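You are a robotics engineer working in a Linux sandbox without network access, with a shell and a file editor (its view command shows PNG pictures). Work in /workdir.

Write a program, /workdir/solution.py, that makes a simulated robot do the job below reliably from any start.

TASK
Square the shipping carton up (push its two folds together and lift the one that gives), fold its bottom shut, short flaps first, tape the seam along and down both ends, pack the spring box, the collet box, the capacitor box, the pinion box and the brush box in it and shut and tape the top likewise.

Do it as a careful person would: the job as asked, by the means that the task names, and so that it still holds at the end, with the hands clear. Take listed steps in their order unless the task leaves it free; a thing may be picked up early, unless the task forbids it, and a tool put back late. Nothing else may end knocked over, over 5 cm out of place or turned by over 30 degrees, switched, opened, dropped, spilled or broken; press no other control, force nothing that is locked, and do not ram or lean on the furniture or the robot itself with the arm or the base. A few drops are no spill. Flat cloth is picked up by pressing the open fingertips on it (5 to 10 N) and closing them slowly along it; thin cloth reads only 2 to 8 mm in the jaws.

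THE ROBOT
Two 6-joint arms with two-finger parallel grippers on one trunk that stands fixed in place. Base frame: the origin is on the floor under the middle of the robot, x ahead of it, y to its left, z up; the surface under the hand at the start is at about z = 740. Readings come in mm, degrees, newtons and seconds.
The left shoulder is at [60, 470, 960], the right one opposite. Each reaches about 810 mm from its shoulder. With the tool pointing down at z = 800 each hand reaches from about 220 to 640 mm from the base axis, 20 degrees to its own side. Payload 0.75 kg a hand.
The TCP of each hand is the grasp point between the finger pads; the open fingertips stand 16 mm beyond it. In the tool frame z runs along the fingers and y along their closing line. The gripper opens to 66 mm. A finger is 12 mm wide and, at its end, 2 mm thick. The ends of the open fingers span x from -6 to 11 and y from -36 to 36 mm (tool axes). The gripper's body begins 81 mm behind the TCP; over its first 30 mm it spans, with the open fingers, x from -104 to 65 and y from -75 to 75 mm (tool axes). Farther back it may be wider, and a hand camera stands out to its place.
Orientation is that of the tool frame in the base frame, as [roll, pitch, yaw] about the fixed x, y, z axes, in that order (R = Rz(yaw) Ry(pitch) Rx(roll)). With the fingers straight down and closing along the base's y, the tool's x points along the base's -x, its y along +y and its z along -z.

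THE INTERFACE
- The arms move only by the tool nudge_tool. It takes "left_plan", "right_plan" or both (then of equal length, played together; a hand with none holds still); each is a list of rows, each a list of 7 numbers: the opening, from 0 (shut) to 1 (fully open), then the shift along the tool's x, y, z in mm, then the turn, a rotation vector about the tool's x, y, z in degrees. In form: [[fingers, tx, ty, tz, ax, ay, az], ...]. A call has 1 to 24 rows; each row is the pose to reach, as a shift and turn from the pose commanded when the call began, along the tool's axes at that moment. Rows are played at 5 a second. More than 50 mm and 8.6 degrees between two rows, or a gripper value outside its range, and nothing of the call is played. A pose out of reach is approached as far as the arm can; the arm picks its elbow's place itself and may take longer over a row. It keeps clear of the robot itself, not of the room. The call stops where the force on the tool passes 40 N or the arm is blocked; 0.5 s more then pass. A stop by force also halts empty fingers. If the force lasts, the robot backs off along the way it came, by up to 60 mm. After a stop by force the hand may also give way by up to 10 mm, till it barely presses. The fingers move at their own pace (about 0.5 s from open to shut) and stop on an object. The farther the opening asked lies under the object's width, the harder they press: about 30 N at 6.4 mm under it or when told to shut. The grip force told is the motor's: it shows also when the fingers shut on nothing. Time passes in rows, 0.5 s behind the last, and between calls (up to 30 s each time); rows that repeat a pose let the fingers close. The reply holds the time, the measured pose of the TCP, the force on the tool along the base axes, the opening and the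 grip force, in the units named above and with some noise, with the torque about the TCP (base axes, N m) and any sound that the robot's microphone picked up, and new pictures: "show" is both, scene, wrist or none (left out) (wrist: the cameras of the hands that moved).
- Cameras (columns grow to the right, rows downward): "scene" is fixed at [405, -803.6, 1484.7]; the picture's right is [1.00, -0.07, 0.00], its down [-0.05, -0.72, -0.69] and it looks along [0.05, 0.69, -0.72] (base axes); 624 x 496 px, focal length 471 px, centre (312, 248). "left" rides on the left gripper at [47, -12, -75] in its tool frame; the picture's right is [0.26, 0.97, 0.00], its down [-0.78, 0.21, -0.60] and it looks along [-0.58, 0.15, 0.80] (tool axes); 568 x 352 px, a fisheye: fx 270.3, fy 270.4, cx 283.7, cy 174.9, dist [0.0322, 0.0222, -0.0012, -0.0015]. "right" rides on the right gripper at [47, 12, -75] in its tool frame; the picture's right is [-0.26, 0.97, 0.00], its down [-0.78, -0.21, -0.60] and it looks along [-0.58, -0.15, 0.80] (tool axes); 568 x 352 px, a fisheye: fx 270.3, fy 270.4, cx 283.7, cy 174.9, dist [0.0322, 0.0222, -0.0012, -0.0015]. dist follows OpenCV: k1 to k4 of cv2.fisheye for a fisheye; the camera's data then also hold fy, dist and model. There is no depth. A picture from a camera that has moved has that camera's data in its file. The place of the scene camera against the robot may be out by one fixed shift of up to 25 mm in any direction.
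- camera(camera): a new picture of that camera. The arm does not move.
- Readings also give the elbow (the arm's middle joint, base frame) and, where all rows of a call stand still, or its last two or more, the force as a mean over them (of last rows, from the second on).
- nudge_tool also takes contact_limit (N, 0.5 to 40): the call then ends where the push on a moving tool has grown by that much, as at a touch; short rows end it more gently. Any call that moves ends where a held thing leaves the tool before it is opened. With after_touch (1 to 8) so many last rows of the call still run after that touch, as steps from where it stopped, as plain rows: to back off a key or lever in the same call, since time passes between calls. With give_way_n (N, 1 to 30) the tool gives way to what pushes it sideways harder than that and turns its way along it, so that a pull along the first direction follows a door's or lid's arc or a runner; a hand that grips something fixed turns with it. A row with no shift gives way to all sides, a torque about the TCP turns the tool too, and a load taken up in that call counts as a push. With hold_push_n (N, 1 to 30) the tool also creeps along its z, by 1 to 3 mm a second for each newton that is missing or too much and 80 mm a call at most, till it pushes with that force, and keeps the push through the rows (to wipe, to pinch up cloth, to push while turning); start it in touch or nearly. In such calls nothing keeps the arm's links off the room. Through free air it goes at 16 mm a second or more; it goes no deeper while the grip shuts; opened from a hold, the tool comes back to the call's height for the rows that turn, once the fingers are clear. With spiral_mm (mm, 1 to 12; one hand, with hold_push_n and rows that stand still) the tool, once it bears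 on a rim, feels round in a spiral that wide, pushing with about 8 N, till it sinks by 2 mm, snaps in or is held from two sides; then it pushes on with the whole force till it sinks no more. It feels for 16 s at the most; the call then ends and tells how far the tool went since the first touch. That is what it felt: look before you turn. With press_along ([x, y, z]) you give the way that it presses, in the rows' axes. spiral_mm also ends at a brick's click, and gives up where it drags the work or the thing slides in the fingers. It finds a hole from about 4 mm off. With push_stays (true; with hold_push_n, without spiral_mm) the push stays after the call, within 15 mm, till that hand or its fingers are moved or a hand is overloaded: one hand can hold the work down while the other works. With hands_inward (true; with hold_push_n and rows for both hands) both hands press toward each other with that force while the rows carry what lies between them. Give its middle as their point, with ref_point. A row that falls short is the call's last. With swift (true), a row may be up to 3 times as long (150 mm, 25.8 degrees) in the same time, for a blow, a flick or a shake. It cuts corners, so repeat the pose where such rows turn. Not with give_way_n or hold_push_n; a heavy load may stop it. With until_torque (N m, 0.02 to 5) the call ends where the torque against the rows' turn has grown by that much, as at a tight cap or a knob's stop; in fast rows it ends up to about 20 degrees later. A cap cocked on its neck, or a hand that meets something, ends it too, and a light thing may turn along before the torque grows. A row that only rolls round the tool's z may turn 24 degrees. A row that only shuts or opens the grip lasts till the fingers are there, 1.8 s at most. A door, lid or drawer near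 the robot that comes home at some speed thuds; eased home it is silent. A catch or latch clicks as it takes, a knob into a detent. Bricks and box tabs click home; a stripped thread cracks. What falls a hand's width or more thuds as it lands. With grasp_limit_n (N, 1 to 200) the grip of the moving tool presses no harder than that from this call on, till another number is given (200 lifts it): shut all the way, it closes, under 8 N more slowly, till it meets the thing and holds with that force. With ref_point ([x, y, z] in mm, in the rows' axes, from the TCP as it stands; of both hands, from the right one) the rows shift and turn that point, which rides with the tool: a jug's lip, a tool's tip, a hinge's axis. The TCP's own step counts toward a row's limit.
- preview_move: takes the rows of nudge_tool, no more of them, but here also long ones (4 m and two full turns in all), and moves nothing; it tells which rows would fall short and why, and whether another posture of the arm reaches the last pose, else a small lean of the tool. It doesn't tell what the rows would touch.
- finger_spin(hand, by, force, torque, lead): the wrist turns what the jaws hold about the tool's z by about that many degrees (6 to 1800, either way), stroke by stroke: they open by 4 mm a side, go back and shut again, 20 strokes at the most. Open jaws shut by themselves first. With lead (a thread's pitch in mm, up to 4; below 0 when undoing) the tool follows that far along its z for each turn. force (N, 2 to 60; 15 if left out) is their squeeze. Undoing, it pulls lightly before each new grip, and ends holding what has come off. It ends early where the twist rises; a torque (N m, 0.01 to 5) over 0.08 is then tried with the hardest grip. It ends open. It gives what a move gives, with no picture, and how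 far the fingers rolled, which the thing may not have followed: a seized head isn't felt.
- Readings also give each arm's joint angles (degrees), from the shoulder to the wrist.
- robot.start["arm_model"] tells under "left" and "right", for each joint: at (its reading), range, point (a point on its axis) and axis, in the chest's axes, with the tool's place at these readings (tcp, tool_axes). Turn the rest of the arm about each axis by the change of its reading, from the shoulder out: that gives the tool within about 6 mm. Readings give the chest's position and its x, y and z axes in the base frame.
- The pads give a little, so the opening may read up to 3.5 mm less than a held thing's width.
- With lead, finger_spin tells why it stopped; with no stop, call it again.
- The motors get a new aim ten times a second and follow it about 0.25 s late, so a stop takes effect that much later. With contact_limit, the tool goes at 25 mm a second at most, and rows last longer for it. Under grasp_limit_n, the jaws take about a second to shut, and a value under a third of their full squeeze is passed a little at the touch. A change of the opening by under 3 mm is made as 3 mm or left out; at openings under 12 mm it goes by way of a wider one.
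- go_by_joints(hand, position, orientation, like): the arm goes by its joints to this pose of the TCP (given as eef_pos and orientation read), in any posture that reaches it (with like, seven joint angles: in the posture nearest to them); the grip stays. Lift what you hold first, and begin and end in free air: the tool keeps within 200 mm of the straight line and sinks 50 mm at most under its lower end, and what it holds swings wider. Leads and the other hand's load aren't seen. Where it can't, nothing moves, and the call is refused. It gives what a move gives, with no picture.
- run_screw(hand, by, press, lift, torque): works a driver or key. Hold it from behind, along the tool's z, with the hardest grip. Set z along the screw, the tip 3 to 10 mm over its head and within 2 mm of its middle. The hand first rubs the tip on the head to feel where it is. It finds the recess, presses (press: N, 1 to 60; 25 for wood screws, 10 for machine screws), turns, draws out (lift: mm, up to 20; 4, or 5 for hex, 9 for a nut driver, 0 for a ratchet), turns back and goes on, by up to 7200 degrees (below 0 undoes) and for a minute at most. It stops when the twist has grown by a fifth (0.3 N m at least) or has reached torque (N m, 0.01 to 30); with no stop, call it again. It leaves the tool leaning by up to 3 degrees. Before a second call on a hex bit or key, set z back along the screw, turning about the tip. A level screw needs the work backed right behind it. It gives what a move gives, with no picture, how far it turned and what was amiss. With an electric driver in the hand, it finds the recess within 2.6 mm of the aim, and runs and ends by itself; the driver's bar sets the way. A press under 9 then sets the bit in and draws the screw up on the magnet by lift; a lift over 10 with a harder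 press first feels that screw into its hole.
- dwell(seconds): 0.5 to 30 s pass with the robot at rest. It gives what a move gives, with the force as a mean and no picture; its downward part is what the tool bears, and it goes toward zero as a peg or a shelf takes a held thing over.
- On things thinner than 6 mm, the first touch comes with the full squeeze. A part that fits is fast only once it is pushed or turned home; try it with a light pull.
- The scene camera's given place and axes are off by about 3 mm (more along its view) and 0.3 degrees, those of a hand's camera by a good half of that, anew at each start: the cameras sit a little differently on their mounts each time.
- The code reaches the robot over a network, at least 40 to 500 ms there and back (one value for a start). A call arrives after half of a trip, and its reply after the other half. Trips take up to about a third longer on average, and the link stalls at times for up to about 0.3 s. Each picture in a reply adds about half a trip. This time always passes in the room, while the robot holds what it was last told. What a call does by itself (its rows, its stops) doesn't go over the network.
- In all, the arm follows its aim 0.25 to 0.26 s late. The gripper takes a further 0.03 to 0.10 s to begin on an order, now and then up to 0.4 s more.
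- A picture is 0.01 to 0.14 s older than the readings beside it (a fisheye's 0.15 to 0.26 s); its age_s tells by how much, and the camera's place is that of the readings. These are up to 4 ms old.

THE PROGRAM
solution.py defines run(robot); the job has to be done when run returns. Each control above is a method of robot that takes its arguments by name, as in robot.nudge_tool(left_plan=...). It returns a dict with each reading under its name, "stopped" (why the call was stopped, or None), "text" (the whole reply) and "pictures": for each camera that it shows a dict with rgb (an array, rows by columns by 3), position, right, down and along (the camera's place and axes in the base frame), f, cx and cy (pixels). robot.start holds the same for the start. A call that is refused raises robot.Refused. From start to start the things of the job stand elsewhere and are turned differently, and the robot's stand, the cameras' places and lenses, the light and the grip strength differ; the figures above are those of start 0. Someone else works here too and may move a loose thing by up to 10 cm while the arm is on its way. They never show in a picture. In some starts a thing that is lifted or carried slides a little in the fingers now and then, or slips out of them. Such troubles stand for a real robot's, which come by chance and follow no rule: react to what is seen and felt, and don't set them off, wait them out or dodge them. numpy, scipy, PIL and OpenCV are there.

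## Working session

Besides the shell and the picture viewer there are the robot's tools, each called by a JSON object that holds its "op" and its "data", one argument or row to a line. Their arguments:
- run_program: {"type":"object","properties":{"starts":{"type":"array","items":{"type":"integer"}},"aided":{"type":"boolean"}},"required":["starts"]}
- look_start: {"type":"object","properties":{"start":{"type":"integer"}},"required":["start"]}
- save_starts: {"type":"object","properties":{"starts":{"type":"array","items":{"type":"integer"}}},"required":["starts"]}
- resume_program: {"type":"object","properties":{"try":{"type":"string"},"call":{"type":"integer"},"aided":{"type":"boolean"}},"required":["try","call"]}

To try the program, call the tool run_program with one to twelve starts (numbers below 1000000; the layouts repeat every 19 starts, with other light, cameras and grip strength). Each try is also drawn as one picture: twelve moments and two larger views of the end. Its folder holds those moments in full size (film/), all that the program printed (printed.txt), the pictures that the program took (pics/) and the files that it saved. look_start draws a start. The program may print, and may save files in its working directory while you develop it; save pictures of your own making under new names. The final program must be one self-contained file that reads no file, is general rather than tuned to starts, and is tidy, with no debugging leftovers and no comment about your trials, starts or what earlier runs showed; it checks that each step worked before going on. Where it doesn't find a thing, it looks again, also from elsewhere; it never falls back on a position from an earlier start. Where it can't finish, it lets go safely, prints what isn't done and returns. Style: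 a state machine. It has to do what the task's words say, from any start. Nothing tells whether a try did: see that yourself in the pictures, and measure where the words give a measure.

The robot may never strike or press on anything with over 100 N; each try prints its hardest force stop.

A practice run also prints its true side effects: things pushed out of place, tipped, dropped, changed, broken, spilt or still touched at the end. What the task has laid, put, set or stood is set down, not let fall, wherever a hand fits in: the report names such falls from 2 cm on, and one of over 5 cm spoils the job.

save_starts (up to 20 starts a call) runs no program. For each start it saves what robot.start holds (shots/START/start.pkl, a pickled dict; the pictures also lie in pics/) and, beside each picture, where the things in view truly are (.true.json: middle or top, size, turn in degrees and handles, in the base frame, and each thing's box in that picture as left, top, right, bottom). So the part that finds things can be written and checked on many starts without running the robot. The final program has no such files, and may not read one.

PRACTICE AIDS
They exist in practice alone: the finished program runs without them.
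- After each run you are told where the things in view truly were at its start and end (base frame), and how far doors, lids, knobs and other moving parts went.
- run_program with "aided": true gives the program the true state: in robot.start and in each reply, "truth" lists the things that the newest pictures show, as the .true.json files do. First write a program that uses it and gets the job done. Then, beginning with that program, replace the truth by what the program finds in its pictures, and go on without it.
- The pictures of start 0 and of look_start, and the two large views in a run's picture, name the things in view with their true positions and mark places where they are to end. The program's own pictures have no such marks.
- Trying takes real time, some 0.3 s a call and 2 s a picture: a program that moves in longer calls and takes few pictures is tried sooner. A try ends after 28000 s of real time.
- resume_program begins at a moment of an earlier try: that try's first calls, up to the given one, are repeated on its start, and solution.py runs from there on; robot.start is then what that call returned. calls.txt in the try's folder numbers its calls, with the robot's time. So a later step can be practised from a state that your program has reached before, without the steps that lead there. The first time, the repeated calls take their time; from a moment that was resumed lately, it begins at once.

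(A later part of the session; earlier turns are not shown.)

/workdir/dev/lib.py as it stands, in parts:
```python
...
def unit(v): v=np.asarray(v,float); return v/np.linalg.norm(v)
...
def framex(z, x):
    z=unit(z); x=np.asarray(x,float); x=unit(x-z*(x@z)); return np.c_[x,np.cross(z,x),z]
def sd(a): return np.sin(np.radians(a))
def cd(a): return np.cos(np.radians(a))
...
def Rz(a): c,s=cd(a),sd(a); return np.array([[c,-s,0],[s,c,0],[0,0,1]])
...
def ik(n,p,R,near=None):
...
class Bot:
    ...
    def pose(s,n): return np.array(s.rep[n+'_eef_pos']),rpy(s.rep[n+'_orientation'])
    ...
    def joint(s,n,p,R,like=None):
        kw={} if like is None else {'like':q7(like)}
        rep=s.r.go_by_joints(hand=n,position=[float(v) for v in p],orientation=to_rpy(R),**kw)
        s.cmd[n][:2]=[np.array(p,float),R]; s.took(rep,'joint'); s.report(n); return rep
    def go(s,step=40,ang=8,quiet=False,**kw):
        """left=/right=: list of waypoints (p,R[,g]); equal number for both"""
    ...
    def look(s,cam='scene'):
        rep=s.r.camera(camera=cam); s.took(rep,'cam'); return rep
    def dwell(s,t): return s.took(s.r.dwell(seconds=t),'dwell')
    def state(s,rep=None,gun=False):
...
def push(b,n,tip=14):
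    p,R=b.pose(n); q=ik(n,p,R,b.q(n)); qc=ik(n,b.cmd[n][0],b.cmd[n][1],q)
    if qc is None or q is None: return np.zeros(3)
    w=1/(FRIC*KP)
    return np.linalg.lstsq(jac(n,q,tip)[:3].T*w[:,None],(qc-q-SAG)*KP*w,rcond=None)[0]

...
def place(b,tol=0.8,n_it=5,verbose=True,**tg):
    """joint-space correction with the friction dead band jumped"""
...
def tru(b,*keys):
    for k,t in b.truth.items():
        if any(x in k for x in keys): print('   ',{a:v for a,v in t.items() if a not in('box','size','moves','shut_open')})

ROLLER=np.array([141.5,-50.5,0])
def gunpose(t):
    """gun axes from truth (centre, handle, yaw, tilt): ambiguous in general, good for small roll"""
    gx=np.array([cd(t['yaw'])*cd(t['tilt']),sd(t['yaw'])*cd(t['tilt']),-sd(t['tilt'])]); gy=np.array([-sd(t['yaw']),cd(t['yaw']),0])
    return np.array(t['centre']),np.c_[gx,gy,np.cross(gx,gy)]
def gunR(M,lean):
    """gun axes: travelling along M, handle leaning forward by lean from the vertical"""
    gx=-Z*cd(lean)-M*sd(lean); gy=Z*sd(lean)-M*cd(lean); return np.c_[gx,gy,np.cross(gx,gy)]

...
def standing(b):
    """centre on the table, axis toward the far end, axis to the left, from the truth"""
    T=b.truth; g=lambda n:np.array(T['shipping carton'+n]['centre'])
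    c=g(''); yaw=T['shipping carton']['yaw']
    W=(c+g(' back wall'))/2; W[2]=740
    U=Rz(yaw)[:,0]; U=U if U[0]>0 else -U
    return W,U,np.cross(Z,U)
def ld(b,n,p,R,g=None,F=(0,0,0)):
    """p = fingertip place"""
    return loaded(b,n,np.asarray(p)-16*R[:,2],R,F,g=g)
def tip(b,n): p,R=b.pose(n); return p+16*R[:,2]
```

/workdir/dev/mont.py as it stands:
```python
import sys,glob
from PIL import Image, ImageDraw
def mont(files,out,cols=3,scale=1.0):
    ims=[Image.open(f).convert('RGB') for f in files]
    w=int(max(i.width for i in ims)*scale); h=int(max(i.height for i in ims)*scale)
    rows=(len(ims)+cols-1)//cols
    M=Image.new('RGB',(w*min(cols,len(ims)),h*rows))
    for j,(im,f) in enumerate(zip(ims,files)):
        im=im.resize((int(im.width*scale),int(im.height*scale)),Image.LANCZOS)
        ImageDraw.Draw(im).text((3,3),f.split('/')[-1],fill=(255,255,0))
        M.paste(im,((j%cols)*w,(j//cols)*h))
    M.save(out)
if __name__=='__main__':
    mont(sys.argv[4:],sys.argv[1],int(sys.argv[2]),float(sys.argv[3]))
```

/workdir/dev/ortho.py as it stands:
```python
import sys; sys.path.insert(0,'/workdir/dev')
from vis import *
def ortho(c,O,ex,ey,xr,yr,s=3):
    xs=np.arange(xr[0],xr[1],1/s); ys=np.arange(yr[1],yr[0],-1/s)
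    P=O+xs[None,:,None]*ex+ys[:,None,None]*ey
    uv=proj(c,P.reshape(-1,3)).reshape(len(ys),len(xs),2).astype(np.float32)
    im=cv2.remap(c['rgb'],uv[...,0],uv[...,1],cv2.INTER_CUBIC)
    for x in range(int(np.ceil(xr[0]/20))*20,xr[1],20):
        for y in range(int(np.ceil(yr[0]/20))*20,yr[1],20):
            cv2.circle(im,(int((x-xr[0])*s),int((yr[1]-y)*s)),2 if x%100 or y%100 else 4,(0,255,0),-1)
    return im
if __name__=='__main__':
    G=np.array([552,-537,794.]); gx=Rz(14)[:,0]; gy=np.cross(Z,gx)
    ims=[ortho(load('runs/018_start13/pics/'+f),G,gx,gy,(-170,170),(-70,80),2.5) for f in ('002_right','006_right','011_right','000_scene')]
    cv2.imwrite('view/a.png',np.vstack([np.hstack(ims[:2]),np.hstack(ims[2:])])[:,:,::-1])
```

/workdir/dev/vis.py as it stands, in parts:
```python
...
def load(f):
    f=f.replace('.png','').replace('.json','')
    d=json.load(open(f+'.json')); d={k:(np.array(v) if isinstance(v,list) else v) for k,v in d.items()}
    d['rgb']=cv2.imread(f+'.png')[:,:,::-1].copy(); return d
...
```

{"op": "resume_program", "data": {
  "try": "runs/035_start18",
  "call": 154,
  "aided": true
}}

```text
start 18: the program ran to its end; ended at 391 s after 28 calls; force stops 0; side effects: none; picture: runs/037_start18/film.png
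truly, at the start (base frame, mm): shipping carton middle [463.0, -45.0, 742.0], turned -90.0 degrees; spring box middle [440.0, 269.0, 753.0], turned -82.0 degrees; shipping carton inside top [421.0, -45.0, 818.0], turned -90.0 degrees; collet box middle [370.0, 283.0, 755.0], turned -106.0 degrees; capacitor box middle [462.0, 148.0, 756.0], turned -169.0 degrees; pinion box middle [515.0, 281.0, 758.0], turned -7.0 degrees; brush box middle [593.0, 277.0, 752.0], turned 98.0 degrees; shipping carton front bottom flap middle [377.0, -44.0, 742.0], turned to 0.0 degrees (shut 90.0, open 0.0); shipping carton back bottom flap middle [376.0, -194.0, 751.0], turned to 0.0 degrees (shut 90.0, open 0.0); shipping carton left bottom flap middle [381.0, -9.0, 748.0], turned to 0.0 degrees (shut 90.0, open 0.0); shipping carton right bottom flap middle [380.0, -229.0, 744.0], turned to -0.0 degrees (shut 90.0, open 0.0); shipping carton left wall middle [463.0, -10.0, 748.0], turned to 2.0 degrees (shut 90.0, open 0.0); shipping carton back wall middle [462.0, -195.0, 751.0], turned to 178.0 degrees (shut 90.0, open 0.0); shipping carton right wall middle [462.0, -230.0, 744.0], turned to 2.0 degrees (shut 90.0, open 0.0); shipping carton front top flap middle [550.0, -45.0, 742.0], turned to 0.0 degrees (shut 90.0, open 0.0); shipping carton left top flap middle [546.0, -10.0, 748.0], turned to 0.0 degrees (shut 90.0, open 0.0)
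truly, at the end (base frame, mm): shipping carton middle [312.0, -31.0, 864.0], turned -98.0 degrees; spring box middle [440.0, 269.0, 753.0], turned -82.0 degrees; shipping carton inside top [388.0, -42.0, 906.0], turned -98.0 degrees; capacitor box middle [466.0, 166.0, 756.0], turned 173.0 degrees; pinion box middle [515.0, 281.0, 758.0], turned -7.0 degrees; brush box middle [593.0, 277.0, 752.0], turned 98.0 degrees; shipping carton left bottom flap middle [397.0, 28.0, 913.0], turned to 83.5 degrees (shut 90.0, open 0.0); shipping carton right bottom flap middle [378.0, -119.0, 914.0], turned to 82.0 degrees (shut 90.0, open 0.0); shipping carton left wall middle [404.0, 65.0, 864.0], turned to 87.4 degrees (shut 90.0, open 0.0); shipping carton right wall middle [371.0, -156.0, 864.0], turned to 87.4 degrees (shut 90.0, open 0.0); shipping carton back bottom flap middle [463.0, -60.0, 950.0], turned to -1.2 degrees (shut 90.0, open 0.0); shipping carton front bottom flap middle [311.0, -30.0, 950.0], turned to -1.2 degrees (shut 90.0, open 0.0); shipping carton back wall middle [463.0, -60.0, 864.0], turned to 92.6 degrees (shut 90.0, open 0.0); shipping carton left top flap middle [404.0, 65.0, 782.0], turned to 0.0 degrees (shut 90.0, open 0.0); shipping carton right top flap middle [370.0, -156.0, 782.0], turned to -0.0 degrees (shut 90.0, open 0.0); shipping carton back top flap middle [463.0, -60.0, 778.0], turned to -0.3 degrees (shut 90.0, open 0.0)
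truly, parts that move: shipping carton front bottom flap turns from 90 (shut) to 0 (open) degrees: 0 at the start, -3.5 to 0 on the way, -1.2 at the end; shipping carton back bottom flap turns from 90 (shut) to 0 (open) degrees: 0 at the start, -1.5 to 0 on the way, -1.2 at the end; shipping carton left bottom flap turns from 90 (shut) to 0 (open) degrees: 0 at the start, 0 to 138.2 on the way, 83.5 at the end; shipping carton right bottom flap turns from 90 (shut) to 0 (open) degrees: -0 at the start, -0 to 136.1 on the way, 82 at the end; shipping carton left wall turns from 90 (shut) to 0 (open) degrees: 2 at the start, 2 to 87.4 on the way, 87.4 at the end; shipping carton back wall turns from 90 (shut) to 0 (open) degrees: 178 at the start, 92.6 to 178 on the way, 92.6 at the end; shipping carton right wall turns from 90 (shut) to 0 (open) degrees: 2 at the start, 2 to 87.4 on the way, 87.4 at the end; shipping carton front top flap turns from 90 (shut) to 0 (open) degrees: 0 at the start, 0 to 0 on the way, 0 at the end
#156 C[318.0, -38.0, 864.0] yaw-96.0 tilt90 RBF=136 LBF=137 LW=87 RW=87 BW=93 LTF=0 RTF=-0 BBF=-1 FBF=-2 
#158 C[317.0, -35.0, 864.0] yaw-97.0 tilt90 LBF=82 RBF=79 LW=87 RW=87 BBF=-1 FBF=-1 BW=93 LTF=0 RTF=-0 BTF=0 
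#160 C[317.0, -35.0, 864.0] yaw-97.0 tilt90 LBF=79 RBF=79 LW=87 RW=87 BBF=-1 FBF=-1 BW=93 LTF=0 RTF=-0 BTF=0 
#163 C[318.0, -35.0, 864.0] yaw-97.0 tilt90 LBF=138 RBF=136 LW=87 RW=87 BW=93 LTF=0 BBF=-1 RTF=-0 FBF=-1 
#165 C[315.0, -34.0, 864.0] yaw-97.0 tilt90 RBF=82 LBF=90 LW=87 RW=87 BBF=-1 FBF=-1 BW=93 LTF=0 RTF=-0 BTF=0 
#167 C[315.0, -34.0, 864.0] yaw-97.0 tilt90 RBF=82 LBF=90 LW=87 RW=87 BBF=-1 FBF=-1 BW=93 LTF=0 RTF=-0 BTF=0 
#170 C[317.0, -34.0, 864.0] yaw-97.0 tilt90 LBF=138 RBF=136 LW=87 RW=87 BW=93 LTF=0 BBF=-1 RTF=-0 FBF=-1 
#172 C[313.0, -32.0, 864.0] yaw-98.0 tilt90 LBF=83 RBF=82 LW=87 RW=87 BBF=-1 FBF=-1 BW=93 LTF=0 RTF=-0 BTF=0 
#174 C[313.0, -32.0, 864.0] yaw-98.0 tilt90 LBF=83 RBF=82 LW=87 RW=87 BBF=-1 FBF=-1 BW=93 LTF=0 RTF=-0 BTF=0 
#178 C[315.0, -33.0, 864.0] yaw-98.0 tilt90 LBF=138 RBF=135 LW=87 RW=87 BW=93 BBF=-1 LTF=0 RTF=-0 FBF=-1 
#180 C[312.0, -31.0, 864.0] yaw-98.0 tilt90 LBF=84 RBF=82 LW=87 RW=87 BBF=-1 FBF=-1 BW=93 LTF=0 RTF=-0 BTF=-0 
#182 C[312.0, -31.0, 864.0] yaw-98.0 tilt90 LBF=84 RBF=82 LW=87 RW=87 BBF=-1 FBF=-1 BW=93 LTF=0 RTF=-0 BTF=-0
```

```bash
cd /workdir
cat >> dev/lib.py <<'E'

def servo(b,path,R,g,n_per=1,gain=0.6,fmax=25,tol=6,extra=4,off=None,verbose=False,state=False):
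    """path: list of {hand: tip place}; integrates the tip error into an offset"""
    off=off or {n:np.zeros(3) for n in path[0]}
    for i,T in enumerate(path):
        for it in range(extra):
            b.go(quiet=True,step=6,**{n:ld(b,n,T[n]+off[n],R[n],g) for n in T})
            e={n:T[n]-tip(b,n) for n in T}
            for n in T:
                F=push(b,n); d=gain*e[n]
                if np.linalg.norm(F)>fmax and d@F>0: d=d-unit(F)*(d@unit(F))
                off[n]=off[n]+d
            if max(np.linalg.norm(v) for v in e.values())<tol: break
        if verbose:
            print(i,it,*[f"{-e[n]} F{push(b,n)}" for n in T],end=' ')
            b.state() if state else print()
    return off
E
cat > solution.py <<'E'
import sys; sys.path.insert(0,'/workdir/dev')
from lib import *
def run(robot):
    b=Bot(robot,('036_start18',190))
    W,U,L=standing(b); print(W,U)
    H=172.5; S={'left':1,'right':-1}
    R={n:framex(-Z*cd(50)-s*L*sd(50),-Z) for n,s in S.items()}
    T=lambda n,d,h: W+S[n]*L*(77-d)+(H+h)*Z
    arc=lambda a,r=62,o=6:{n:T(n,r*sd(a)-o*cd(a),r*cd(a)+o*sd(a)) for n in S}
    off=servo(b,[arc(a) for a in (0,10,18,24,30,36,44,52,60,68,76,84,92)],R,1,verbose=True,state=True)
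    b.go(quiet=True,**{n:(b.cmd[n][0]-5*Z,None) for n in S}); b.dwell(10); b.state()
    b.go(quiet=True,step=8,**{n:ld(b,n,T(n,45,50),R[n]) for n in S})
    b.go(quiet=True,**{n:ld(b,n,T(n,-20,130),R[n]) for n in S}); b.state()
E
```

```text
(no output)
```

{"op": "resume_program", "data": {
  "try": "runs/036_start18",
  "call": 190,
  "aided": true
}}

```text
start 18: the program ran to its end; ended at 325 s after 48 calls; force stops 0; side effects: none; picture: runs/038_start18/film.png
truly, at the start (base frame, mm): shipping carton middle [463.0, -45.0, 742.0], turned -90.0 degrees; spring box middle [440.0, 269.0, 753.0], turned -82.0 degrees; shipping carton inside top [421.0, -45.0, 818.0], turned -90.0 degrees; collet box middle [370.0, 283.0, 755.0], turned -106.0 degrees; capacitor box middle [462.0, 148.0, 756.0], turned -169.0 degrees; pinion box middle [515.0, 281.0, 758.0], turned -7.0 degrees; brush box middle [593.0, 277.0, 752.0], turned 98.0 degrees; shipping carton front bottom flap middle [377.0, -44.0, 742.0], turned to 0.0 degrees (shut 90.0, open 0.0); shipping carton back bottom flap middle [376.0, -194.0, 751.0], turned to 0.0 degrees (shut 90.0, open 0.0); shipping carton left bottom flap middle [381.0, -9.0, 748.0], turned to 0.0 degrees (shut 90.0, open 0.0); shipping carton right bottom flap middle [380.0, -229.0, 744.0], turned to -0.0 degrees (shut 90.0, open 0.0); shipping carton left wall middle [463.0, -10.0, 748.0], turned to 2.0 degrees (shut 90.0, open 0.0); shipping carton back wall middle [462.0, -195.0, 751.0], turned to 178.0 degrees (shut 90.0, open 0.0); shipping carton right wall middle [462.0, -230.0, 744.0], turned to 2.0 degrees (shut 90.0, open 0.0); shipping carton front top flap middle [550.0, -45.0, 742.0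], turned to 0.0 degrees (shut 90.0, open 0.0); shipping carton left top flap middle [546.0, -10.0, 748.0], turned to 0.0 degrees (shut 90.0, open 0.0)
truly, at the end (base frame, mm): shipping carton middle [419.0, -171.0, 864.0], turned -1.0 degrees; spring box middle [440.0, 269.0, 753.0], turned -82.0 degrees; shipping carton inside top [421.0, -95.0, 906.0], turned -1.0 degrees; collet box middle [370.0, 283.0, 755.0], turned -106.0 degrees; capacitor box middle [466.0, 166.0, 756.0], turned 173.0 degrees; pinion box middle [515.0, 281.0, 758.0], turned -7.0 degrees; brush box middle [593.0, 277.0, 752.0], turned 98.0 degrees; shipping carton back bottom flap middle [423.0, -48.0, 935.0], turned to 53.1 degrees (shut 90.0, open 0.0); shipping carton front bottom flap middle [420.0, -141.0, 935.0], turned to 53.1 degrees (shut 90.0, open 0.0); shipping carton back wall middle [423.0, -18.0, 864.0], turned to 90.4 degrees (shut 90.0, open 0.0); shipping carton right bottom flap middle [495.0, -96.0, 910.0], turned to 87.5 degrees (shut 90.0, open 0.0); shipping carton left bottom flap middle [348.0, -93.0, 910.0], turned to 87.5 degrees (shut 90.0, open 0.0); shipping carton right wall middle [533.0, -97.0, 864.0], turned to 89.6 degrees (shut 90.0, open 0.0); shipping carton left wall middle [309.0, -92.0, 864.0], turned to 89.6 degrees (shut 90.0, open 0.0); shipping carton back top flap middle [423.0, -19.0, 778.0], turned to 1.5 degrees (shut 90.0, open 0.0); shipping carton front top flap middle [419.0, -172.0, 778.0], turned to -0.0 degrees (shut 90.0, open 0.0)
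truly, parts that move: shipping carton front bottom flap turns from 90 (shut) to 0 (open) degrees: 0 at the start, -2.1 to 90.3 on the way, 53.1 at the end; shipping carton back bottom flap turns from 90 (shut) to 0 (open) degrees: 0 at the start, -1.4 to 90.4 on the way, 53.1 at the end; shipping carton left bottom flap turns from 90 (shut) to 0 (open) degrees: 0 at the start, 0 to 90.4 on the way, 87.5 at the end; shipping carton right bottom flap turns from 90 (shut) to 0 (open) degrees: -0 at the start, -0 to 90.3 on the way, 87.5 at the end; shipping carton left wall turns from 90 (shut) to 0 (open) degrees: 2 at the start, 2 to 89.9 on the way, 89.6 at the end; shipping carton back wall turns from 90 (shut) to 0 (open) degrees: 178 at the start, 90.1 to 178 on the way, 90.4 at the end; shipping carton right wall turns from 90 (shut) to 0 (open) degrees: 2 at the start, 2 to 89.9 on the way, 89.6 at the end; shipping carton front top flap turns from 90 (shut) to 0 (open) degrees: 0 at the start, -0.1 to 2.7 on the way, -0 at the end
-0.6  3.8 -2.5] F[ 1.7 -3.3  0.6] [-1.2 -3.8 -2.6] F[1.2 2.4 0.5] #192 C[423.0, -163.0, 864.0] yaw-1.0 tilt90 BBF=-1 FBF=-1 BW=93 RBF=80 LBF=83 LW=87 RW=87 BTF=0 FTF=0 
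1 1 [ 3.9  3.8 -2.5] F[ 1.1 -5.4  0.5] [ 2.3 -2.8 -0.4] F[ 1.6  5.1 -1.1] #195 C[423.0, -164.0, 864.0] yaw-2.0 tilt90 BBF=4 FBF=5 BW=92 RBF=80 LBF=83 RW=88 LW=88 BTF=0 FTF=0 
2 1 [4.9 3.2 0.5] F[ 1.8 -9.5 -1.7] [ 2.7 -2.8 -1. ] F[ 1.3  7.3 -1.8] #198 C[423.0, -165.0, 864.0] yaw-2.0 tilt90 BBF=13 FBF=13 BW=91 RBF=81 LBF=83 RW=89 LW=89 BTF=0 FTF=1 
3 3 [ 6.4  2.5 -2.8] F[  1.2 -14.   -1.9] [ 4.8 -1.7  0.6] F[ 1.9 11.8 -2.8] #203 C[423.0, -168.0, 864.0] yaw-2.0 tilt90 BBF=19 FBF=21 BW=90 RBF=82 LBF=83 RW=90 LW=90 BTF=-0 FTF=3 
4 2 [-0.8  0.8 -1.4] F[  0.8 -15.2  -3.6] [ 3.6 -0.4  0.1] F[ 1.  15.  -4.9] #207 C[422.0, -167.0, 865.0] yaw-2.0 tilt90 BBF=28 FBF=29 BW=90 RBF=84 LBF=84 RW=90 LW=90 BTF=0 FTF=2 
5 3 [-8.4 -6.3  2.3] F[ 1.7 -1.8  0.7] [-6.3  6.3  0.1] F[-0.4  1.6  0.5] #212 C[412.0, -172.0, 864.0] yaw-1.0 tilt90 BBF=32 FBF=39 RBF=86 BW=91 LBF=87 RW=89 LW=89 BTF=1 FTF=1 
6 3 [-0.4 -2.8  3.8] F[ 3.6 -2.5 -2.6] [-0.2  2.9  1.5] F[ 1.1  1.7 -1.4] #217 C[418.0, -172.0, 864.0] yaw-1.0 tilt90 BBF=36 FBF=44 RBF=86 BW=90 LBF=87 RW=90 LW=90 BTF=1 FTF=1 
7 0 [1.8 1.5 5.5] F[ 4.  -4.4 -6.3] [ 0.1 -0.2  3.4] F[ 3.1  4.7 -4.8] #219 C[418.0, -173.0, 864.0] yaw-1.0 tilt90 BBF=40 FBF=49 RBF=86 BW=90 LBF=87 RW=90 LW=90 BTF=1 FTF=1 
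8 0 [ 1.8 -0.3  5.1] F[ 3.7 -4.2 -7.4] [-0.1  1.   1.6] F[ 2.2  3.4 -4.5] #221 C[418.0, -173.0, 864.0] yaw-1.0 tilt90 BBF=53 FBF=58 RBF=88 BW=90 LBF=88 RW=90 LW=90 BTF=1 FTF=1 
9 0 [ 1.7 -1.4  1.9] F[ 2.7 -2.5 -6.7] [-0.1  2.1  1.2] F[ 1.7  2.2 -4.1] #223 C[419.0, -171.0, 864.0] yaw-1.0 tilt90 BBF=68 FBF=66 RBF=88 BW=90 LBF=88 RW=90 LW=90 BTF=2 FTF=0 
10 0 [ 1.8 -0.4  1.2] F[ 3.1 -3.5 -6.3] [0.  1.6 1.3] F[ 2.7  2.9 -3.8] #225 C[419.0, -171.0, 864.0] yaw-1.0 tilt90 BBF=82 FBF=74 RBF=89 BW=90 LBF=89 RW=90 LW=90 BTF=2 FTF=-0 
11 0 [3.7 0.  1.2] F[ 1.8 -2.2 -5.8] [0.2 1.6 0.6] F[ 2.1  2.  -3.1] #227 C[419.0, -171.0, 864.0] yaw-1.0 tilt90 BBF=90 FBF=82 RBF=90 BW=90 LBF=90 RW=90 LW=90 BTF=2 FTF=-0 
12 3 [ 2.2 -2.8 10. ] F[  2.3  -4.1 -16.6] [ 0.2  1.1 -0.1] F[-0.2 -1.3 -3.5] #232 C[419.0, -171.0, 864.0] yaw-1.0 tilt90 BBF=90 FBF=90 RBF=90 BW=90 LBF=90 RW=90 LW=90 BTF=2 FTF=-0 
#235 C[419.0, -171.0, 864.0] yaw-1.0 tilt90 BBF=90 FBF=90 RBF=90 BW=90 LBF=90 RW=90 LW=90 BTF=2 FTF=-0 
#238 C[419.0, -171.0, 864.0] yaw-1.0 tilt90 BBF=53 FBF=53 BW=90 RBF=88 LBF=88 RW=90 LW=90 BTF=2 FTF=-0
```

```bash
cd /workdir && cat runs/019_start13/solution.py runs/021_start13/solution.py; cat runs/019_start13/printed.txt | cut -c1-250 | tail -12; python3 -c "
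import json
for f in ('left','right'):
  for t in json.load(open(f'shots/18/pics/000_{f}.true.json'))['things']:
    if 'tape' in t['name']: print(t)
import pickle
for e in pickle.load(open('runs/038_start18/log.pkl','rb'))[::-1]:
  x=[t for t in e['rep'].get('truth',[]) if 'tape' in t['name']]
  if x: print(e['n'],x); break
"
```

```text
import sys; sys.path.insert(0,'/workdir/dev')
from lib import *
def run(robot):
    b=Bot(robot)
    g=b.truth['red tape gun']; G=np.array(g['centre']); gx=Rz(g['yaw'])[:,0]; gy=np.cross(Z,gx)
    P=lambda x,y,z: G+x*gx+y*gy+z*Z
    R=framex(-Z,-gx)
    b.joint('right',P(-66,-17,110),R)
    place(b,right=(P(-66,-17,40),R),n_it=3); b.look('right')
    place(b,right=(P(-66,-17,-4),R),n_it=3); b.look('right')
    b.go(right=[(None,None,0),(None,None,0)]); b.look('right'); tru(b,'tape')
    print(b.rep['right_opening'],b.rep['right_grasp_force'])
    b.go(step=10,right=(P(-66,-17,100),R)); b.dwell(1); b.report('right'); print(b.rep['right_ft_torque']); b.look('right'); b.look(); tru(b,'tape')
    b.go(step=20,right=(P(-66,-17,250),R)); b.dwell(1); b.report('right'); print(b.rep['right_ft_torque']); b.look('right'); b.look(); tru(b,'tape')
import sys; sys.path.insert(0,'/workdir/dev')
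from lib import *
def run(robot):
    b=Bot(robot,('019_start13',19))
    G,RG=gunpose(b.truth['red tape gun']); p,R=b.pose('right')
    rel_R=RG.T@R; rel_p=RG.T@(p-G)-ROLLER; 
    M=unit([-0.156,0.988,0])
    def H(r,lean):
        A=gunR(M,lean); return (r+A@rel_p,A@rel_R)
    S=np.array([503,-385,753+12.])
    b.joint('left',[380,20,900],framex(unit([0.3,-1,-1.0]),[0,-1,0.5]))
    for l in (45,):
        print(ik('right',*H(S+100*Z,l),b.q('right')))
    b.joint('right',*H(S+100*Z,45),like=ik('right',*H(S+100*Z,45))); b.look(); tru(b,'tape'); b.look('left')
    b.go(quiet=True,step=10,right=H(S+20*Z,45)); b.look(); tru(b,'tape')
    for d in (0,-10,-15):
        b.go(quiet=True,step=5,right=H(S+d*Z,45)); b.look(); tru(b,'tape')
    for s in (30,60,100,140):
        b.go(quiet=True,step=8,right=H(S-15*Z+s*M,45)); b.look(); tru(b,'tape'); print(b.truth['shipping carton']['centre'])
    b.look('left')
    for h in (10,40,80):
        b.go(quiet=True,step=8,right=H(S+h*Z+140*M,45)); b.look(); tru(b,'tape'); print(b.truth['shipping carton']['centre'])
    b.look('left')
   placed right [ 0.6 -0.1 -0.6] # 8 it 2
#10 t=9.5 r at [ 492.8 -569.2  764.5] d=[-4.3 -0.7 -7.9] r=[ 0.3  1.1 -0.4] F=[ 1.  -1.8  0.5] op=21.8  
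    {'name': 'red tape gun', 'centre': [552.0, -537.0, 769.0], 'yaw': 15.0, 'tilt': 0, 'foot_top_z': [740.0, 798.0], 'handles': [[466.0, -578.0, 769.0]]}
21.8 33.9
#12 t=12.5 r at [ 480.7 -566.8  844.7] d=[-11.4   2.7 -24.3] r=[ 0.7  3.6 -0. ] F=[ -0.2  -1.  -10.2] op=21.8  
#13 t=14.3 r at [ 480.9 -566.8  845.4] d=[-11.2   2.7 -23.6] r=[ 0.6  3.4 -0. ] F=[ 0.6 -0.2 -9.8] op=21.8  
[-0.19, 0.18, -0.01]
    {'name': 'red tape gun', 'centre': [539.0, -534.0, 823.0], 'yaw': 16.0, 'tilt': 22, 'foot_top_z': [737.0, 908.0], 'handles': [[461.0, -574.0, 858.0]]}
#16 t=17.2 r at [ 487.9 -568.5  993.3] d=[ -4.2   1.  -25.7] r=[ 0.6  3.7 -0. ] F=[ 2.5  0.4 -9.8] op=21.8  
#17 t=18.9 r at [ 487.8 -568.7  994.2] d=[ -4.3   0.8 -24.8] r=[ 0.7  3.6 -0. ] F=[ 1.4  0.3 -8.2] op=21.8  
[-0.15, 0.16, -0.1]
    {'name': 'red tape gun', 'centre': [535.0, -538.0, 944.0], 'yaw': 16.0, 'tilt': 47, 'foot_top_z': [811.0, 1076.0], 'handles': [[479.0, -573.0, 1012.0]]}
133 [{'name': 'red tape gun', 'centre': [617.0, -394.0, 769.0], 'size': [307.0, 125.0, 58.0], 'yaw': -11.0, 'tilt': 0, 'foot_top_z': [740.0, 798.0], 'handles': [[522.0, -393.0, 769.0]]}]
```

```bash
cd /workdir && python3 dev/ortho.py && ls runs/019_start13/pics runs/021_start13/pics
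```

```text
runs/019_start13/pics:
000_left.json
000_left.png
000_right.json
000_right.png
000_scene.json
000_scene.png
005_right.json
005_right.png
010_right.json
010_right.png
012_right.json
012_right.png
016_right.json
016_right.png
017_scene.json
017_scene.png
020_right.json
020_right.png
021_scene.json
021_scene.png

runs/021_start13/pics:
024_scene.json
024_scene.png
028_scene.json
028_scene.png
029_left.json
029_left.png
031_scene.json
031_scene.png
033_scene.json
033_scene.png
035_scene.json
035_scene.png
037_scene.json
037_scene.png
039_scene.json
039_scene.png
041_scene.json
041_scene.png
043_scene.json
043_scene.png
045_scene.json
045_scene.png
046_left.json
046_left.png
048_scene.json
048_scene.png
050_scene.json
050_scene.png
052_scene.json
052_scene.png
053_left.json
053_left.png
```

View /workdir/view/a.png

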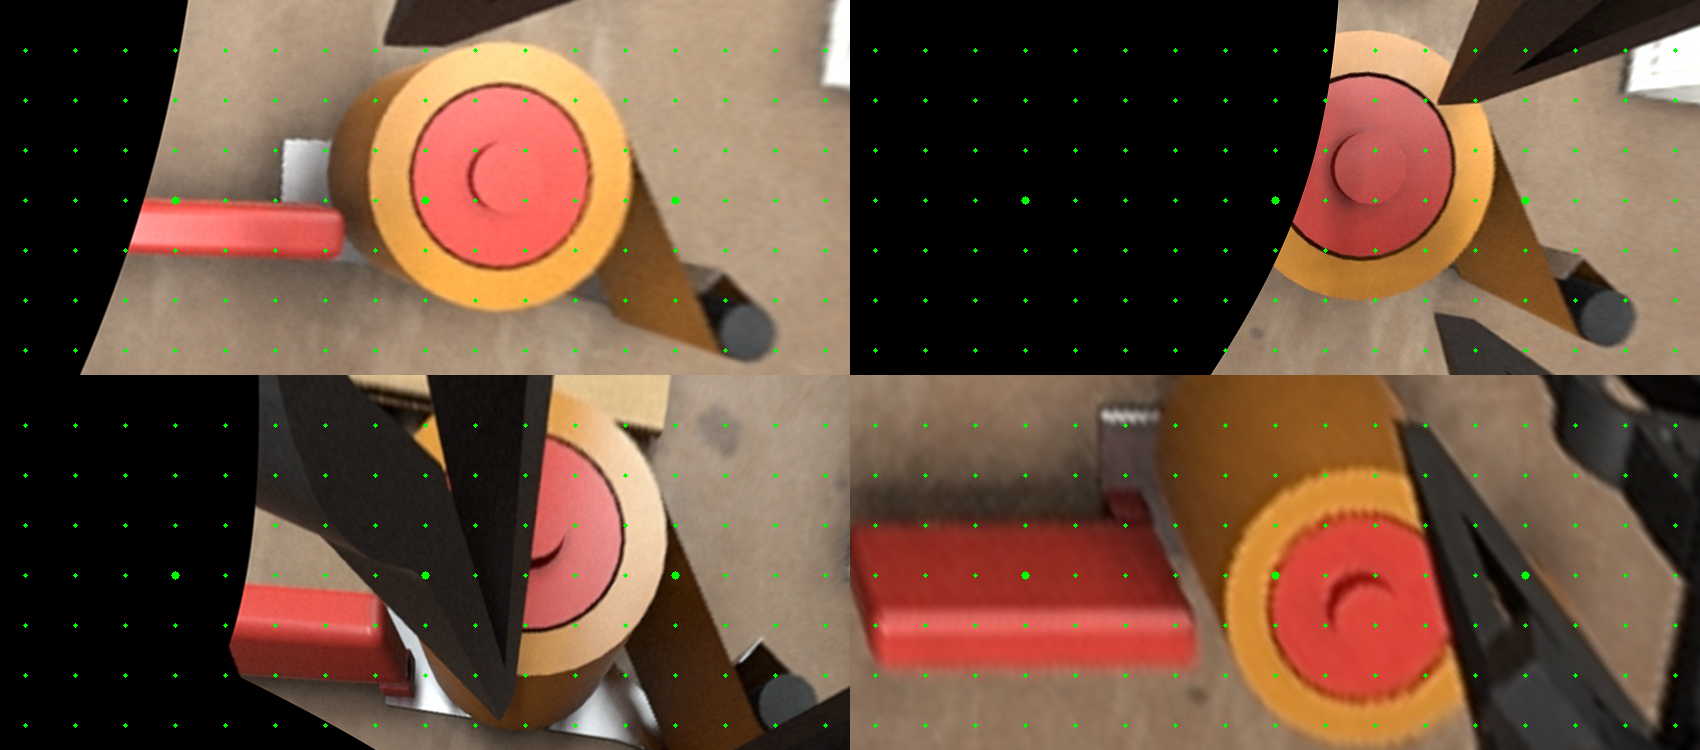

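```bash
cd /workdir && cat > /tmp/t.py <<'E'
import sys; sys.path.insert(0,'/workdir/dev')
from lib import *
np.set_printoptions(precision=0)
relp=np.array([-215,33.5,-5.])
for name,relR in (('cam to handle end',framex([0.68,0,-0.73],[-1,0,0])),):
  for yaw in (0,-25,25):
    print(name,'yaw',yaw)
    U=Rz(yaw)[:,0]; W=np.array([421,-95,914.])
    for u,h,lam in ((124,-45,-10),(124,-45,15),(124,0,15),(60,12,30),(0,12,45),(-110,12,45),(-124,-45,45),(-124,-45,70),(-124,-45,90)):
      A=gunR(-U,lam); p=W+u*U+h*Z+A@relp
      print(u,h,lam,p,ik('right',p,A@relR),ik('right',p,A@relR,np.array([40,0,90,90,-60,0])))
E
python3 /tmp/t.py
```

```text
cam to handle end yaw 0
124 -45 -10 [ 615.  -90. 1075.] None None
124 -45 15 [ 522.  -90. 1085.] [ 29.  26.  61.  39.  62. 103.] [ 29.  26.  61.  39.  62. 103.]
124 0 15 [ 522.  -90. 1130.] [ 29.  28.  50.  37.  69. 109.] [ 29.  28.  50.  37.  69. 109.]
60 12 30 [ 403.  -90. 1129.] [ 40.   0.  92.  31.  41. 102.] [ 40.   0.  92.  31.  41. 102.]
0 12 45 [ 293.  -90. 1102.] [ 60. -15. 118. -10.  16. 137.] [ 60. -15. 118. 170. -16. -43.]
-110 12 45 [ 183.  -90. 1102.] [  84.  -22.  124.  -52.   30. -172.] [ 84. -22. 124. 128. -30.   8.]
-124 -45 45 [ 169.  -90. 1045.] [  87.  -19.  133.  -73.   28. -147.] [ 87. -19. 133. 107. -28.  33.]
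-124 -45 70 [106. -90. 974.] [ 109.    1.  142. -106.   62. -112.] [109.   1. 142.  74. -62.  68.]
-124 -45 90 [ 82. -90. 902.] [ 116.   28.  139. -111.   86. -102.] [116.  28. 139.  69. -86.  78.]
cam to handle end yaw -25
124 -45 -10 [ 599. -173. 1075.] [ 17.  36.  46.  41.  72. 133.] [  17.   36.   46. -139.  -72.  -47.]
124 -45 15 [ 514. -133. 1085.] [ 31.  12.  82.  23.  41. 128.] [ 31.  12.  82.  23.  41. 128.]
124 0 15 [ 514. -133. 1130.] [ 31.  12.  73.  20.  49. 133.] [  31.   12.   73. -160.  -49.  -47.]
60 12 30 [ 406.  -83. 1129.] [ 52.   0.  92. -17.  35. 162.] [ 52.   0.  92. 163. -35. -18.]
0 12 45 [ 307.  -36. 1102.] [  74.    0.  101.  -60.   43. -158.] [ 74.   0. 101. 120. -43.  22.]
-110 12 45 [ 207.   10. 1102.] [  90.    6.   94.  -62.   58. -150.] [ 90.   6.  94. 118. -58.  30.]
-124 -45 45 [ 194.   16. 1045.] [  92.   10.  100.  -68.   55. -138.] [ 92.  10. 100. 112. -55.  42.]
-124 -45 70 [138.  42. 974.] [ 103.   29.   96.  -85.   74. -132.] [103.  29.  96.  95. -74.  48.]
-124 -45 90 [116.  53. 902.] [ 106.   47.   90.  -94.   86. -133.] [106.  47.  90.  86. -86.  47.]
cam to handle end yaw 25
124 -45 -10 [ 595.   -8. 1075.] None None
124 -45 15 [ 510.  -48. 1085.] None None
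124 0 15 [ 510.  -48. 1130.] None None
60 12 30 [ 402.  -98. 1129.] [32.  8. 82. 49. 65. 71.] [32.  8. 82. 49. 65. 71.]
0 12 45 [ 303. -145. 1102.] [ 35. -16. 119.  62.  46.  46.] [ 35. -16. 119.  62.  46.  46.]
-110 12 45 [ 203. -191. 1102.] [ 42. -39. 135.  54.  44.  59.] [ 42. -39. 135.  54.  44.  59.]
-124 -45 45 [ 190. -197. 1045.] [ 44. -39. 146.  65.  37.  46.] [ 44. -39. 146.  65.  37.  46.]
-124 -45 70 [ 134. -223.  974.] [ 72. -43. 175. 176.  28. -72.] [ 72. -43. 175.  -4. -28. 108.]
-124 -45 90 [ 112. -234.  902.] [ 102.   51.  177. -139.  130.  -61.] [ 102.   51.  177.   41. -130.  119.]
```

```bash
cd /workdir && cat > /tmp/t.py <<'E'
import sys; sys.path.insert(0,'/workdir/dev')
from lib import *
np.set_printoptions(precision=0)
relp=np.array([-215,33.5,-5.]); relR=framex([0.68,0,-0.73],[-1,0,0])
for yaw,W,lam in ((-1,(421,-95),20),(-1,(421,-95),30),(10,(430,-130),30),(10,(430,-130),45),(-45,(430,-90),30),(-45,(430,-90),45)):
    print('yaw',yaw,W,lam)
    U=Rz(yaw)[:,0]; W=np.array([*W,914.])
    for u,h in ((124,-45),(124,12),(0,12),(-124,12),(-124,-45)):
      A=gunR(-U,lam); p=W+u*U+h*Z+A@relp
      print('  ',u,h,p,ik('right',p,A@relR))
E
python3 /tmp/t.py
```

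```text
yaw -1 (421, -95) 20
   124 -45 [ 503.  -91. 1082.] [31. 20. 72. 39. 53. 99.]
   124 12 [ 503.  -91. 1139.] [ 31.  21.  60.  35.  62. 107.]
   0 12 [ 379.  -89. 1139.] [ 41.  -0.  89.  31.  50. 112.]
   -124 12 [ 255.  -87. 1139.] [ 58. -15. 105.  15.  42. 134.]
   -124 -45 [ 255.  -87. 1082.] [ 58. -14. 115.  19.  31. 129.]
yaw -1 (421, -95) 30
   124 -45 [ 467.  -91. 1072.] [35. 11. 90. 41. 37. 89.]
   124 12 [ 467.  -91. 1129.] [35. 10. 80. 34. 45. 99.]
   0 12 [ 343.  -89. 1129.] [ 48.  -8. 101.  22.  36. 114.]
   -124 12 [ 219.  -86. 1129.] [ 70. -20. 113.  -8.  34. 152.]
   -124 -45 [ 219.  -86. 1072.] [ 70. -18. 122. -12.  23. 156.]
yaw 10 (430, -130) 30
   124 -45 [ 474. -117. 1072.] [28. 13. 87. 50. 50. 72.]
   124 12 [ 474. -117. 1129.] [28. 12. 77. 45. 58. 81.]
   0 12 [ 352. -139. 1129.] [ 35. -10. 104.  43.  49.  84.]
   -124 12 [ 230. -160. 1129.] [ 50. -30. 121.  30.  43. 103.]
   -124 -45 [ 230. -160. 1072.] [ 50. -29. 131.  38.  33.  93.]
yaw 10 (430, -130) 45
   124 -45 [ 425. -126. 1045.] [ 32.   2. 111.  72.  32.  39.]
   124 12 [ 425. -126. 1102.] [ 32.  -1. 103.  57.  36.  56.]
   0 12 [ 303. -147. 1102.] [ 43. -22. 124.  49.  28.  69.]
   -124 12 [ 181. -169. 1102.] [ 70. -41. 136.  -7.  23. 135.]
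   -124 -45 [ 181. -169. 1045.] [ 70. -38. 146. -15.  11. 143.]
yaw -45 (430, -90) 30
   124 -45 [ 466. -119. 1072.] [  49.    7.   95.  -42.   36. -164.]
   124 12 [ 466. -119. 1129.] [  49.    6.   85.  -34.   44. -174.]
   0 12 [ 378.  -31. 1129.] [  67.   11.   78.  -44.   57. -158.]
   -124 12 [ 290.   57. 1129.] [  81.   25.   57.  -48.   72. -153.]
   -124 -45 [ 290.   57. 1072.] [  81.   24.   69.  -51.   64. -144.]
yaw -45 (430, -90) 45
   124 -45 [ 430.  -83. 1045.] [  60.   12.   98.  -68.   45. -144.]
   124 12 [ 430.  -83. 1102.] [  60.    9.   90.  -60.   50. -157.]
   0 12 [ 343.    4. 1102.] [  76.   19.   76.  -60.   65. -152.]
   -124 12 [ 255.   92. 1102.] [  87.   37.   46.  -59.   81. -157.]
   -124 -45 [ 255.   92. 1045.] [  87.   37.   57.  -61.   75. -147.]
```

```bash
cd /workdir && cat > solution.py <<'E'
import sys; sys.path.insert(0,'/workdir/dev')
from lib import *
def run(robot):
    b=Bot(robot,('038_start18',238))
    W,U,L=standing(b); H=174.5
    P=lambda u,l,h: W+u*U+l*L+(H+h)*Z
    az=U*cd(150)+L*sd(150); RL=framex(-Z*cd(45)-az*sd(45),-Z)
    b.go(quiet=True,right=([430,-380,1020],None))
    b.go(quiet=True,left=ld(b,'left',P(-60,0,90),RL,1))
    off=servo(b,[{'left':P(-60,0,h)} for h in (70,55,45,35,25,15,8,4)],{'left':RL},1,tol=4); b.state()
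    b.go(left=(b.cmd['left'][0]-6*Z,None)); b.state(); print(push(b,'left'))
    G=np.array([617,-394,769.]); gx=Rz(-11)[:,0]; gy=np.cross(Z,gx)
    R=framex(gx*sd(39)-Z*cd(39),-gx); g=G-73*gx-17*gy-4*Z
    b.joint('right',g-110*R[:,2],R,like=ik('right',g-110*R[:,2],R))
    place(b,right=(g-55*R[:,2],R),n_it=3); b.look('right')
    place(b,right=(g,R),n_it=3); b.look('right')
    b.go(right=[(None,None,0),(None,None,0)]); b.look('right'); tru(b,'tape')
    b.go(step=10,right=(g+100*Z,R)); b.look('right'); tru(b,'tape')
    b.go(step=20,right=(g+300*Z-100*gx,R)); b.look('right'); b.look(); tru(b,'tape')
    G,RG=gunpose(b.truth['red tape gun']); p,R=b.pose('right')
    print(RG.T@R*100,RG.T@(p-G)-ROLLER)
E
```

```text
(no output)
```

{"op": "resume_program", "data": {
  "try": "runs/038_start18",
  "call": 238,
  "aided": true
}}

```text
start 18: the program ran to its end; ended at 371 s after 38 calls; force stops 0; side effects: sp carton back bottom is still touched; sp carton front bottom is still touched; sp gun is still touched; picture: runs/039_start18/film.png
truly, at the start (base frame, mm): shipping carton middle [463.0, -45.0, 742.0], turned -90.0 degrees; spring box middle [440.0, 269.0, 753.0], turned -82.0 degrees; shipping carton inside top [421.0, -45.0, 818.0], turned -90.0 degrees; collet box middle [370.0, 283.0, 755.0], turned -106.0 degrees; capacitor box middle [462.0, 148.0, 756.0], turned -169.0 degrees; pinion box middle [515.0, 281.0, 758.0], turned -7.0 degrees; brush box middle [593.0, 277.0, 752.0], turned 98.0 degrees; shipping carton front bottom flap middle [377.0, -44.0, 742.0], turned to 0.0 degrees (shut 90.0, open 0.0); shipping carton back bottom flap middle [376.0, -194.0, 751.0], turned to 0.0 degrees (shut 90.0, open 0.0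); shipping carton left bottom flap middle [381.0, -9.0, 748.0], turned to 0.0 degrees (shut 90.0, open 0.0); shipping carton right bottom flap middle [380.0, -229.0, 744.0], turned to -0.0 degrees (shut 90.0, open 0.0); shipping carton left wall middle [463.0, -10.0, 748.0], turned to 2.0 degrees (shut 90.0, open 0.0); shipping carton back wall middle [462.0, -195.0, 751.0], turned to 178.0 degrees (shut 90.0, open 0.0); shipping carton right wall middle [462.0, -230.0, 744.0], turned to 2.0 degrees (shut 90.0, open 0.0); shipping carton front top flap middle [550.0, -45.0, 742.0], turned to 0.0 degrees (shut 90.0, open 0.0); shipping carton left top flap middle [546.0, -10.0, 748.0], turned to 0.0 degrees (shut 90.0, open 0.0)
truly, at the end (base frame, mm): shipping carton middle [419.0, -170.0, 864.0], turned -1.0 degrees; spring box middle [440.0, 269.0, 753.0], turned -82.0 degrees; collet box middle [370.0, 283.0, 755.0], turned -106.0 degrees; capacitor box middle [466.0, 166.0, 756.0], turned 173.0 degrees; pinion box middle [515.0, 281.0, 758.0], turned -7.0 degrees; brush box middle [593.0, 277.0, 752.0], turned 98.0 degrees; shipping carton left bottom flap middle [348.0, -92.0, 908.0], turned to 90.0 degrees (shut 90.0, open 0.0); shipping carton left wall middle [309.0, -91.0, 864.0], turned to 89.5 degrees (shut 90.0, open 0.0); shipping carton front bottom flap middle [420.0, -132.0, 912.0], turned to 90.3 degrees (shut 90.0, open 0.0); shipping carton back bottom flap middle [422.0, -54.0, 912.0], turned to 90.3 degrees (shut 90.0, open 0.0); red tape gun middle [511.0, -383.0, 1016.0], turned -13.0 degrees; shipping carton back wall middle [423.0, -16.0, 864.0], turned to 90.5 degrees (shut 90.0, open 0.0); shipping carton right bottom flap middle [495.0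, -94.0, 908.0], turned to 90.0 degrees (shut 90.0, open 0.0); shipping carton left top flap middle [309.0, -91.0, 781.0], turned to 0.0 degrees (shut 90.0, open 0.0); shipping carton front top flap middle [419.0, -170.0, 778.0], turned to -0.1 degrees (shut 90.0, open 0.0); shipping carton back top flap middle [423.0, -18.0, 778.0], turned to 2.6 degrees (shut 90.0, open 0.0)
truly, parts that move: shipping carton front bottom flap turns from 90 (shut) to 0 (open) degrees: 0 at the start, -1.1 to 90.3 on the way, 90.3 at the end; shipping carton back bottom flap turns from 90 (shut) to 0 (open) degrees: 0 at the start, -1.4 to 90.4 on the way, 90.3 at the end; shipping carton left bottom flap turns from 90 (shut) to 0 (open) degrees: 0 at the start, 0 to 90.4 on the way, 90 at the end; shipping carton right bottom flap turns from 90 (shut) to 0 (open) degrees: -0 at the start, -0 to 90.3 on the way, 90 at the end; shipping carton left wall turns from 90 (shut) to 0 (open) degrees: 2 at the start, 2 to 89.9 on the way, 89.5 at the end; shipping carton back wall turns from 90 (shut) to 0 (open) degrees: 178 at the start, 90.1 to 178 on the way, 90.5 at the end; shipping carton right wall turns from 90 (shut) to 0 (open) degrees: 2 at the start, 2 to 89.9 on the way, 89.5 at the end; shipping carton front top flap turns from 90 (shut) to 0 (open) degrees: 0 at the start, -0.9 to 2.7 on the way, -0.1 at the end
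#258 C[419.0, -170.0, 864.0] yaw-1.0 tilt90 LBF=90 LW=90 FBF=90 BBF=90 BW=90 RBF=90 LTF=0 FTF=-0 BTF=3 
#259 t=350.4 l at [352.4 -91.  932.9] d=[ 6.1 -6.6 26.8] r=[-2.7 -1.8 -0.4] F=[ 1.8 -5.3 18.6] op=65.9 stops so far: 1, the hardest at 40 N
#260 C[419.0, -170.0, 864.0] yaw-1.0 tilt90 LBF=90 LW=90 FBF=90 BBF=90 BW=90 RBF=90 LTF=0 FTF=-0 BTF=3 
[  0.7  -2.2 -14.1]
#261 t=354.6 r at [ 474.5 -386.7  848.4] d=[ 0.4 -3.2 -2.1] r=[-0.2  0.4 -0.5] F=[2.2 0.  3.2] op=65.9 stops so far: 1, the hardest at 40 N
   placed right [-0.  -0.  -1.4] # 264 it 2
   placed right [ 0.7  0.2 -2. ] # 268 it 2
#270 t=363.7 r at [ 542.1 -396.5  763.4] d=[ -6.3   2.4 -13.6] r=[0.2 1.7 0.3] F=[ 5.1  1.2 -0.3] op=22.7 stops so far: 1, the hardest at 40 N
    {'name': 'red tape gun', 'centre': [616.0, -398.0, 769.0], 'yaw': -9.0, 'tilt': 0, 'foot_top_z': [740.0, 798.0], 'handles': [[521.0, -401.0, 769.0]]}
#272 t=366.7 r at [ 530.9 -398.   839.5] d=[-11.2  -1.2 -25.5] r=[-0.6  3.1  0.2] F=[ 1.1  0.6 -9.4] op=21.9 stops so far: 1, the hardest at 40 N
    {'name': 'red tape gun', 'centre': [604.0, -403.0, 819.0], 'yaw': -13.0, 'tilt': 21, 'foot_top_z': [736.0, 903.0], 'handles': [[515.0, -400.0, 853.0]]}
#274 t=370.4 r at [ 440.  -381.5 1041.2] d=[ -3.9  -3.8 -23.8] r=[-1.   3.4 -0.7] F=[  1.2  -1.3 -11. ] op=21.9 stops so far: 1, the hardest at 40 N
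    {'name': 'red tape gun', 'centre': [511.0, -383.0, 1016.0], 'yaw': -13.0, 'tilt': 24, 'foot_top_z': [925.0, 1107.0], 'handles': [[424.0, -380.0, 1055.0]]}
[[-50.2  -1.   86.5]
 [ -3.5  99.9  -0.9]
 [-86.4  -3.5 -50.2]] [-215.3   36.    -5.3]
```

```bash
cd /workdir && ls runs/039_start18/pics | grep png | tail -8; P=runs/039_start18/pics; python3 dev/mont.py view/a.png 3 0.8 $(ls $P/*_right.png | tail -5) $(ls $P/*_scene.png | tail -1) 
```

```text
312_scene.png
314_scene.png
319_right.png
323_right.png
325_right.png
327_right.png
330_right.png
331_scene.png
```

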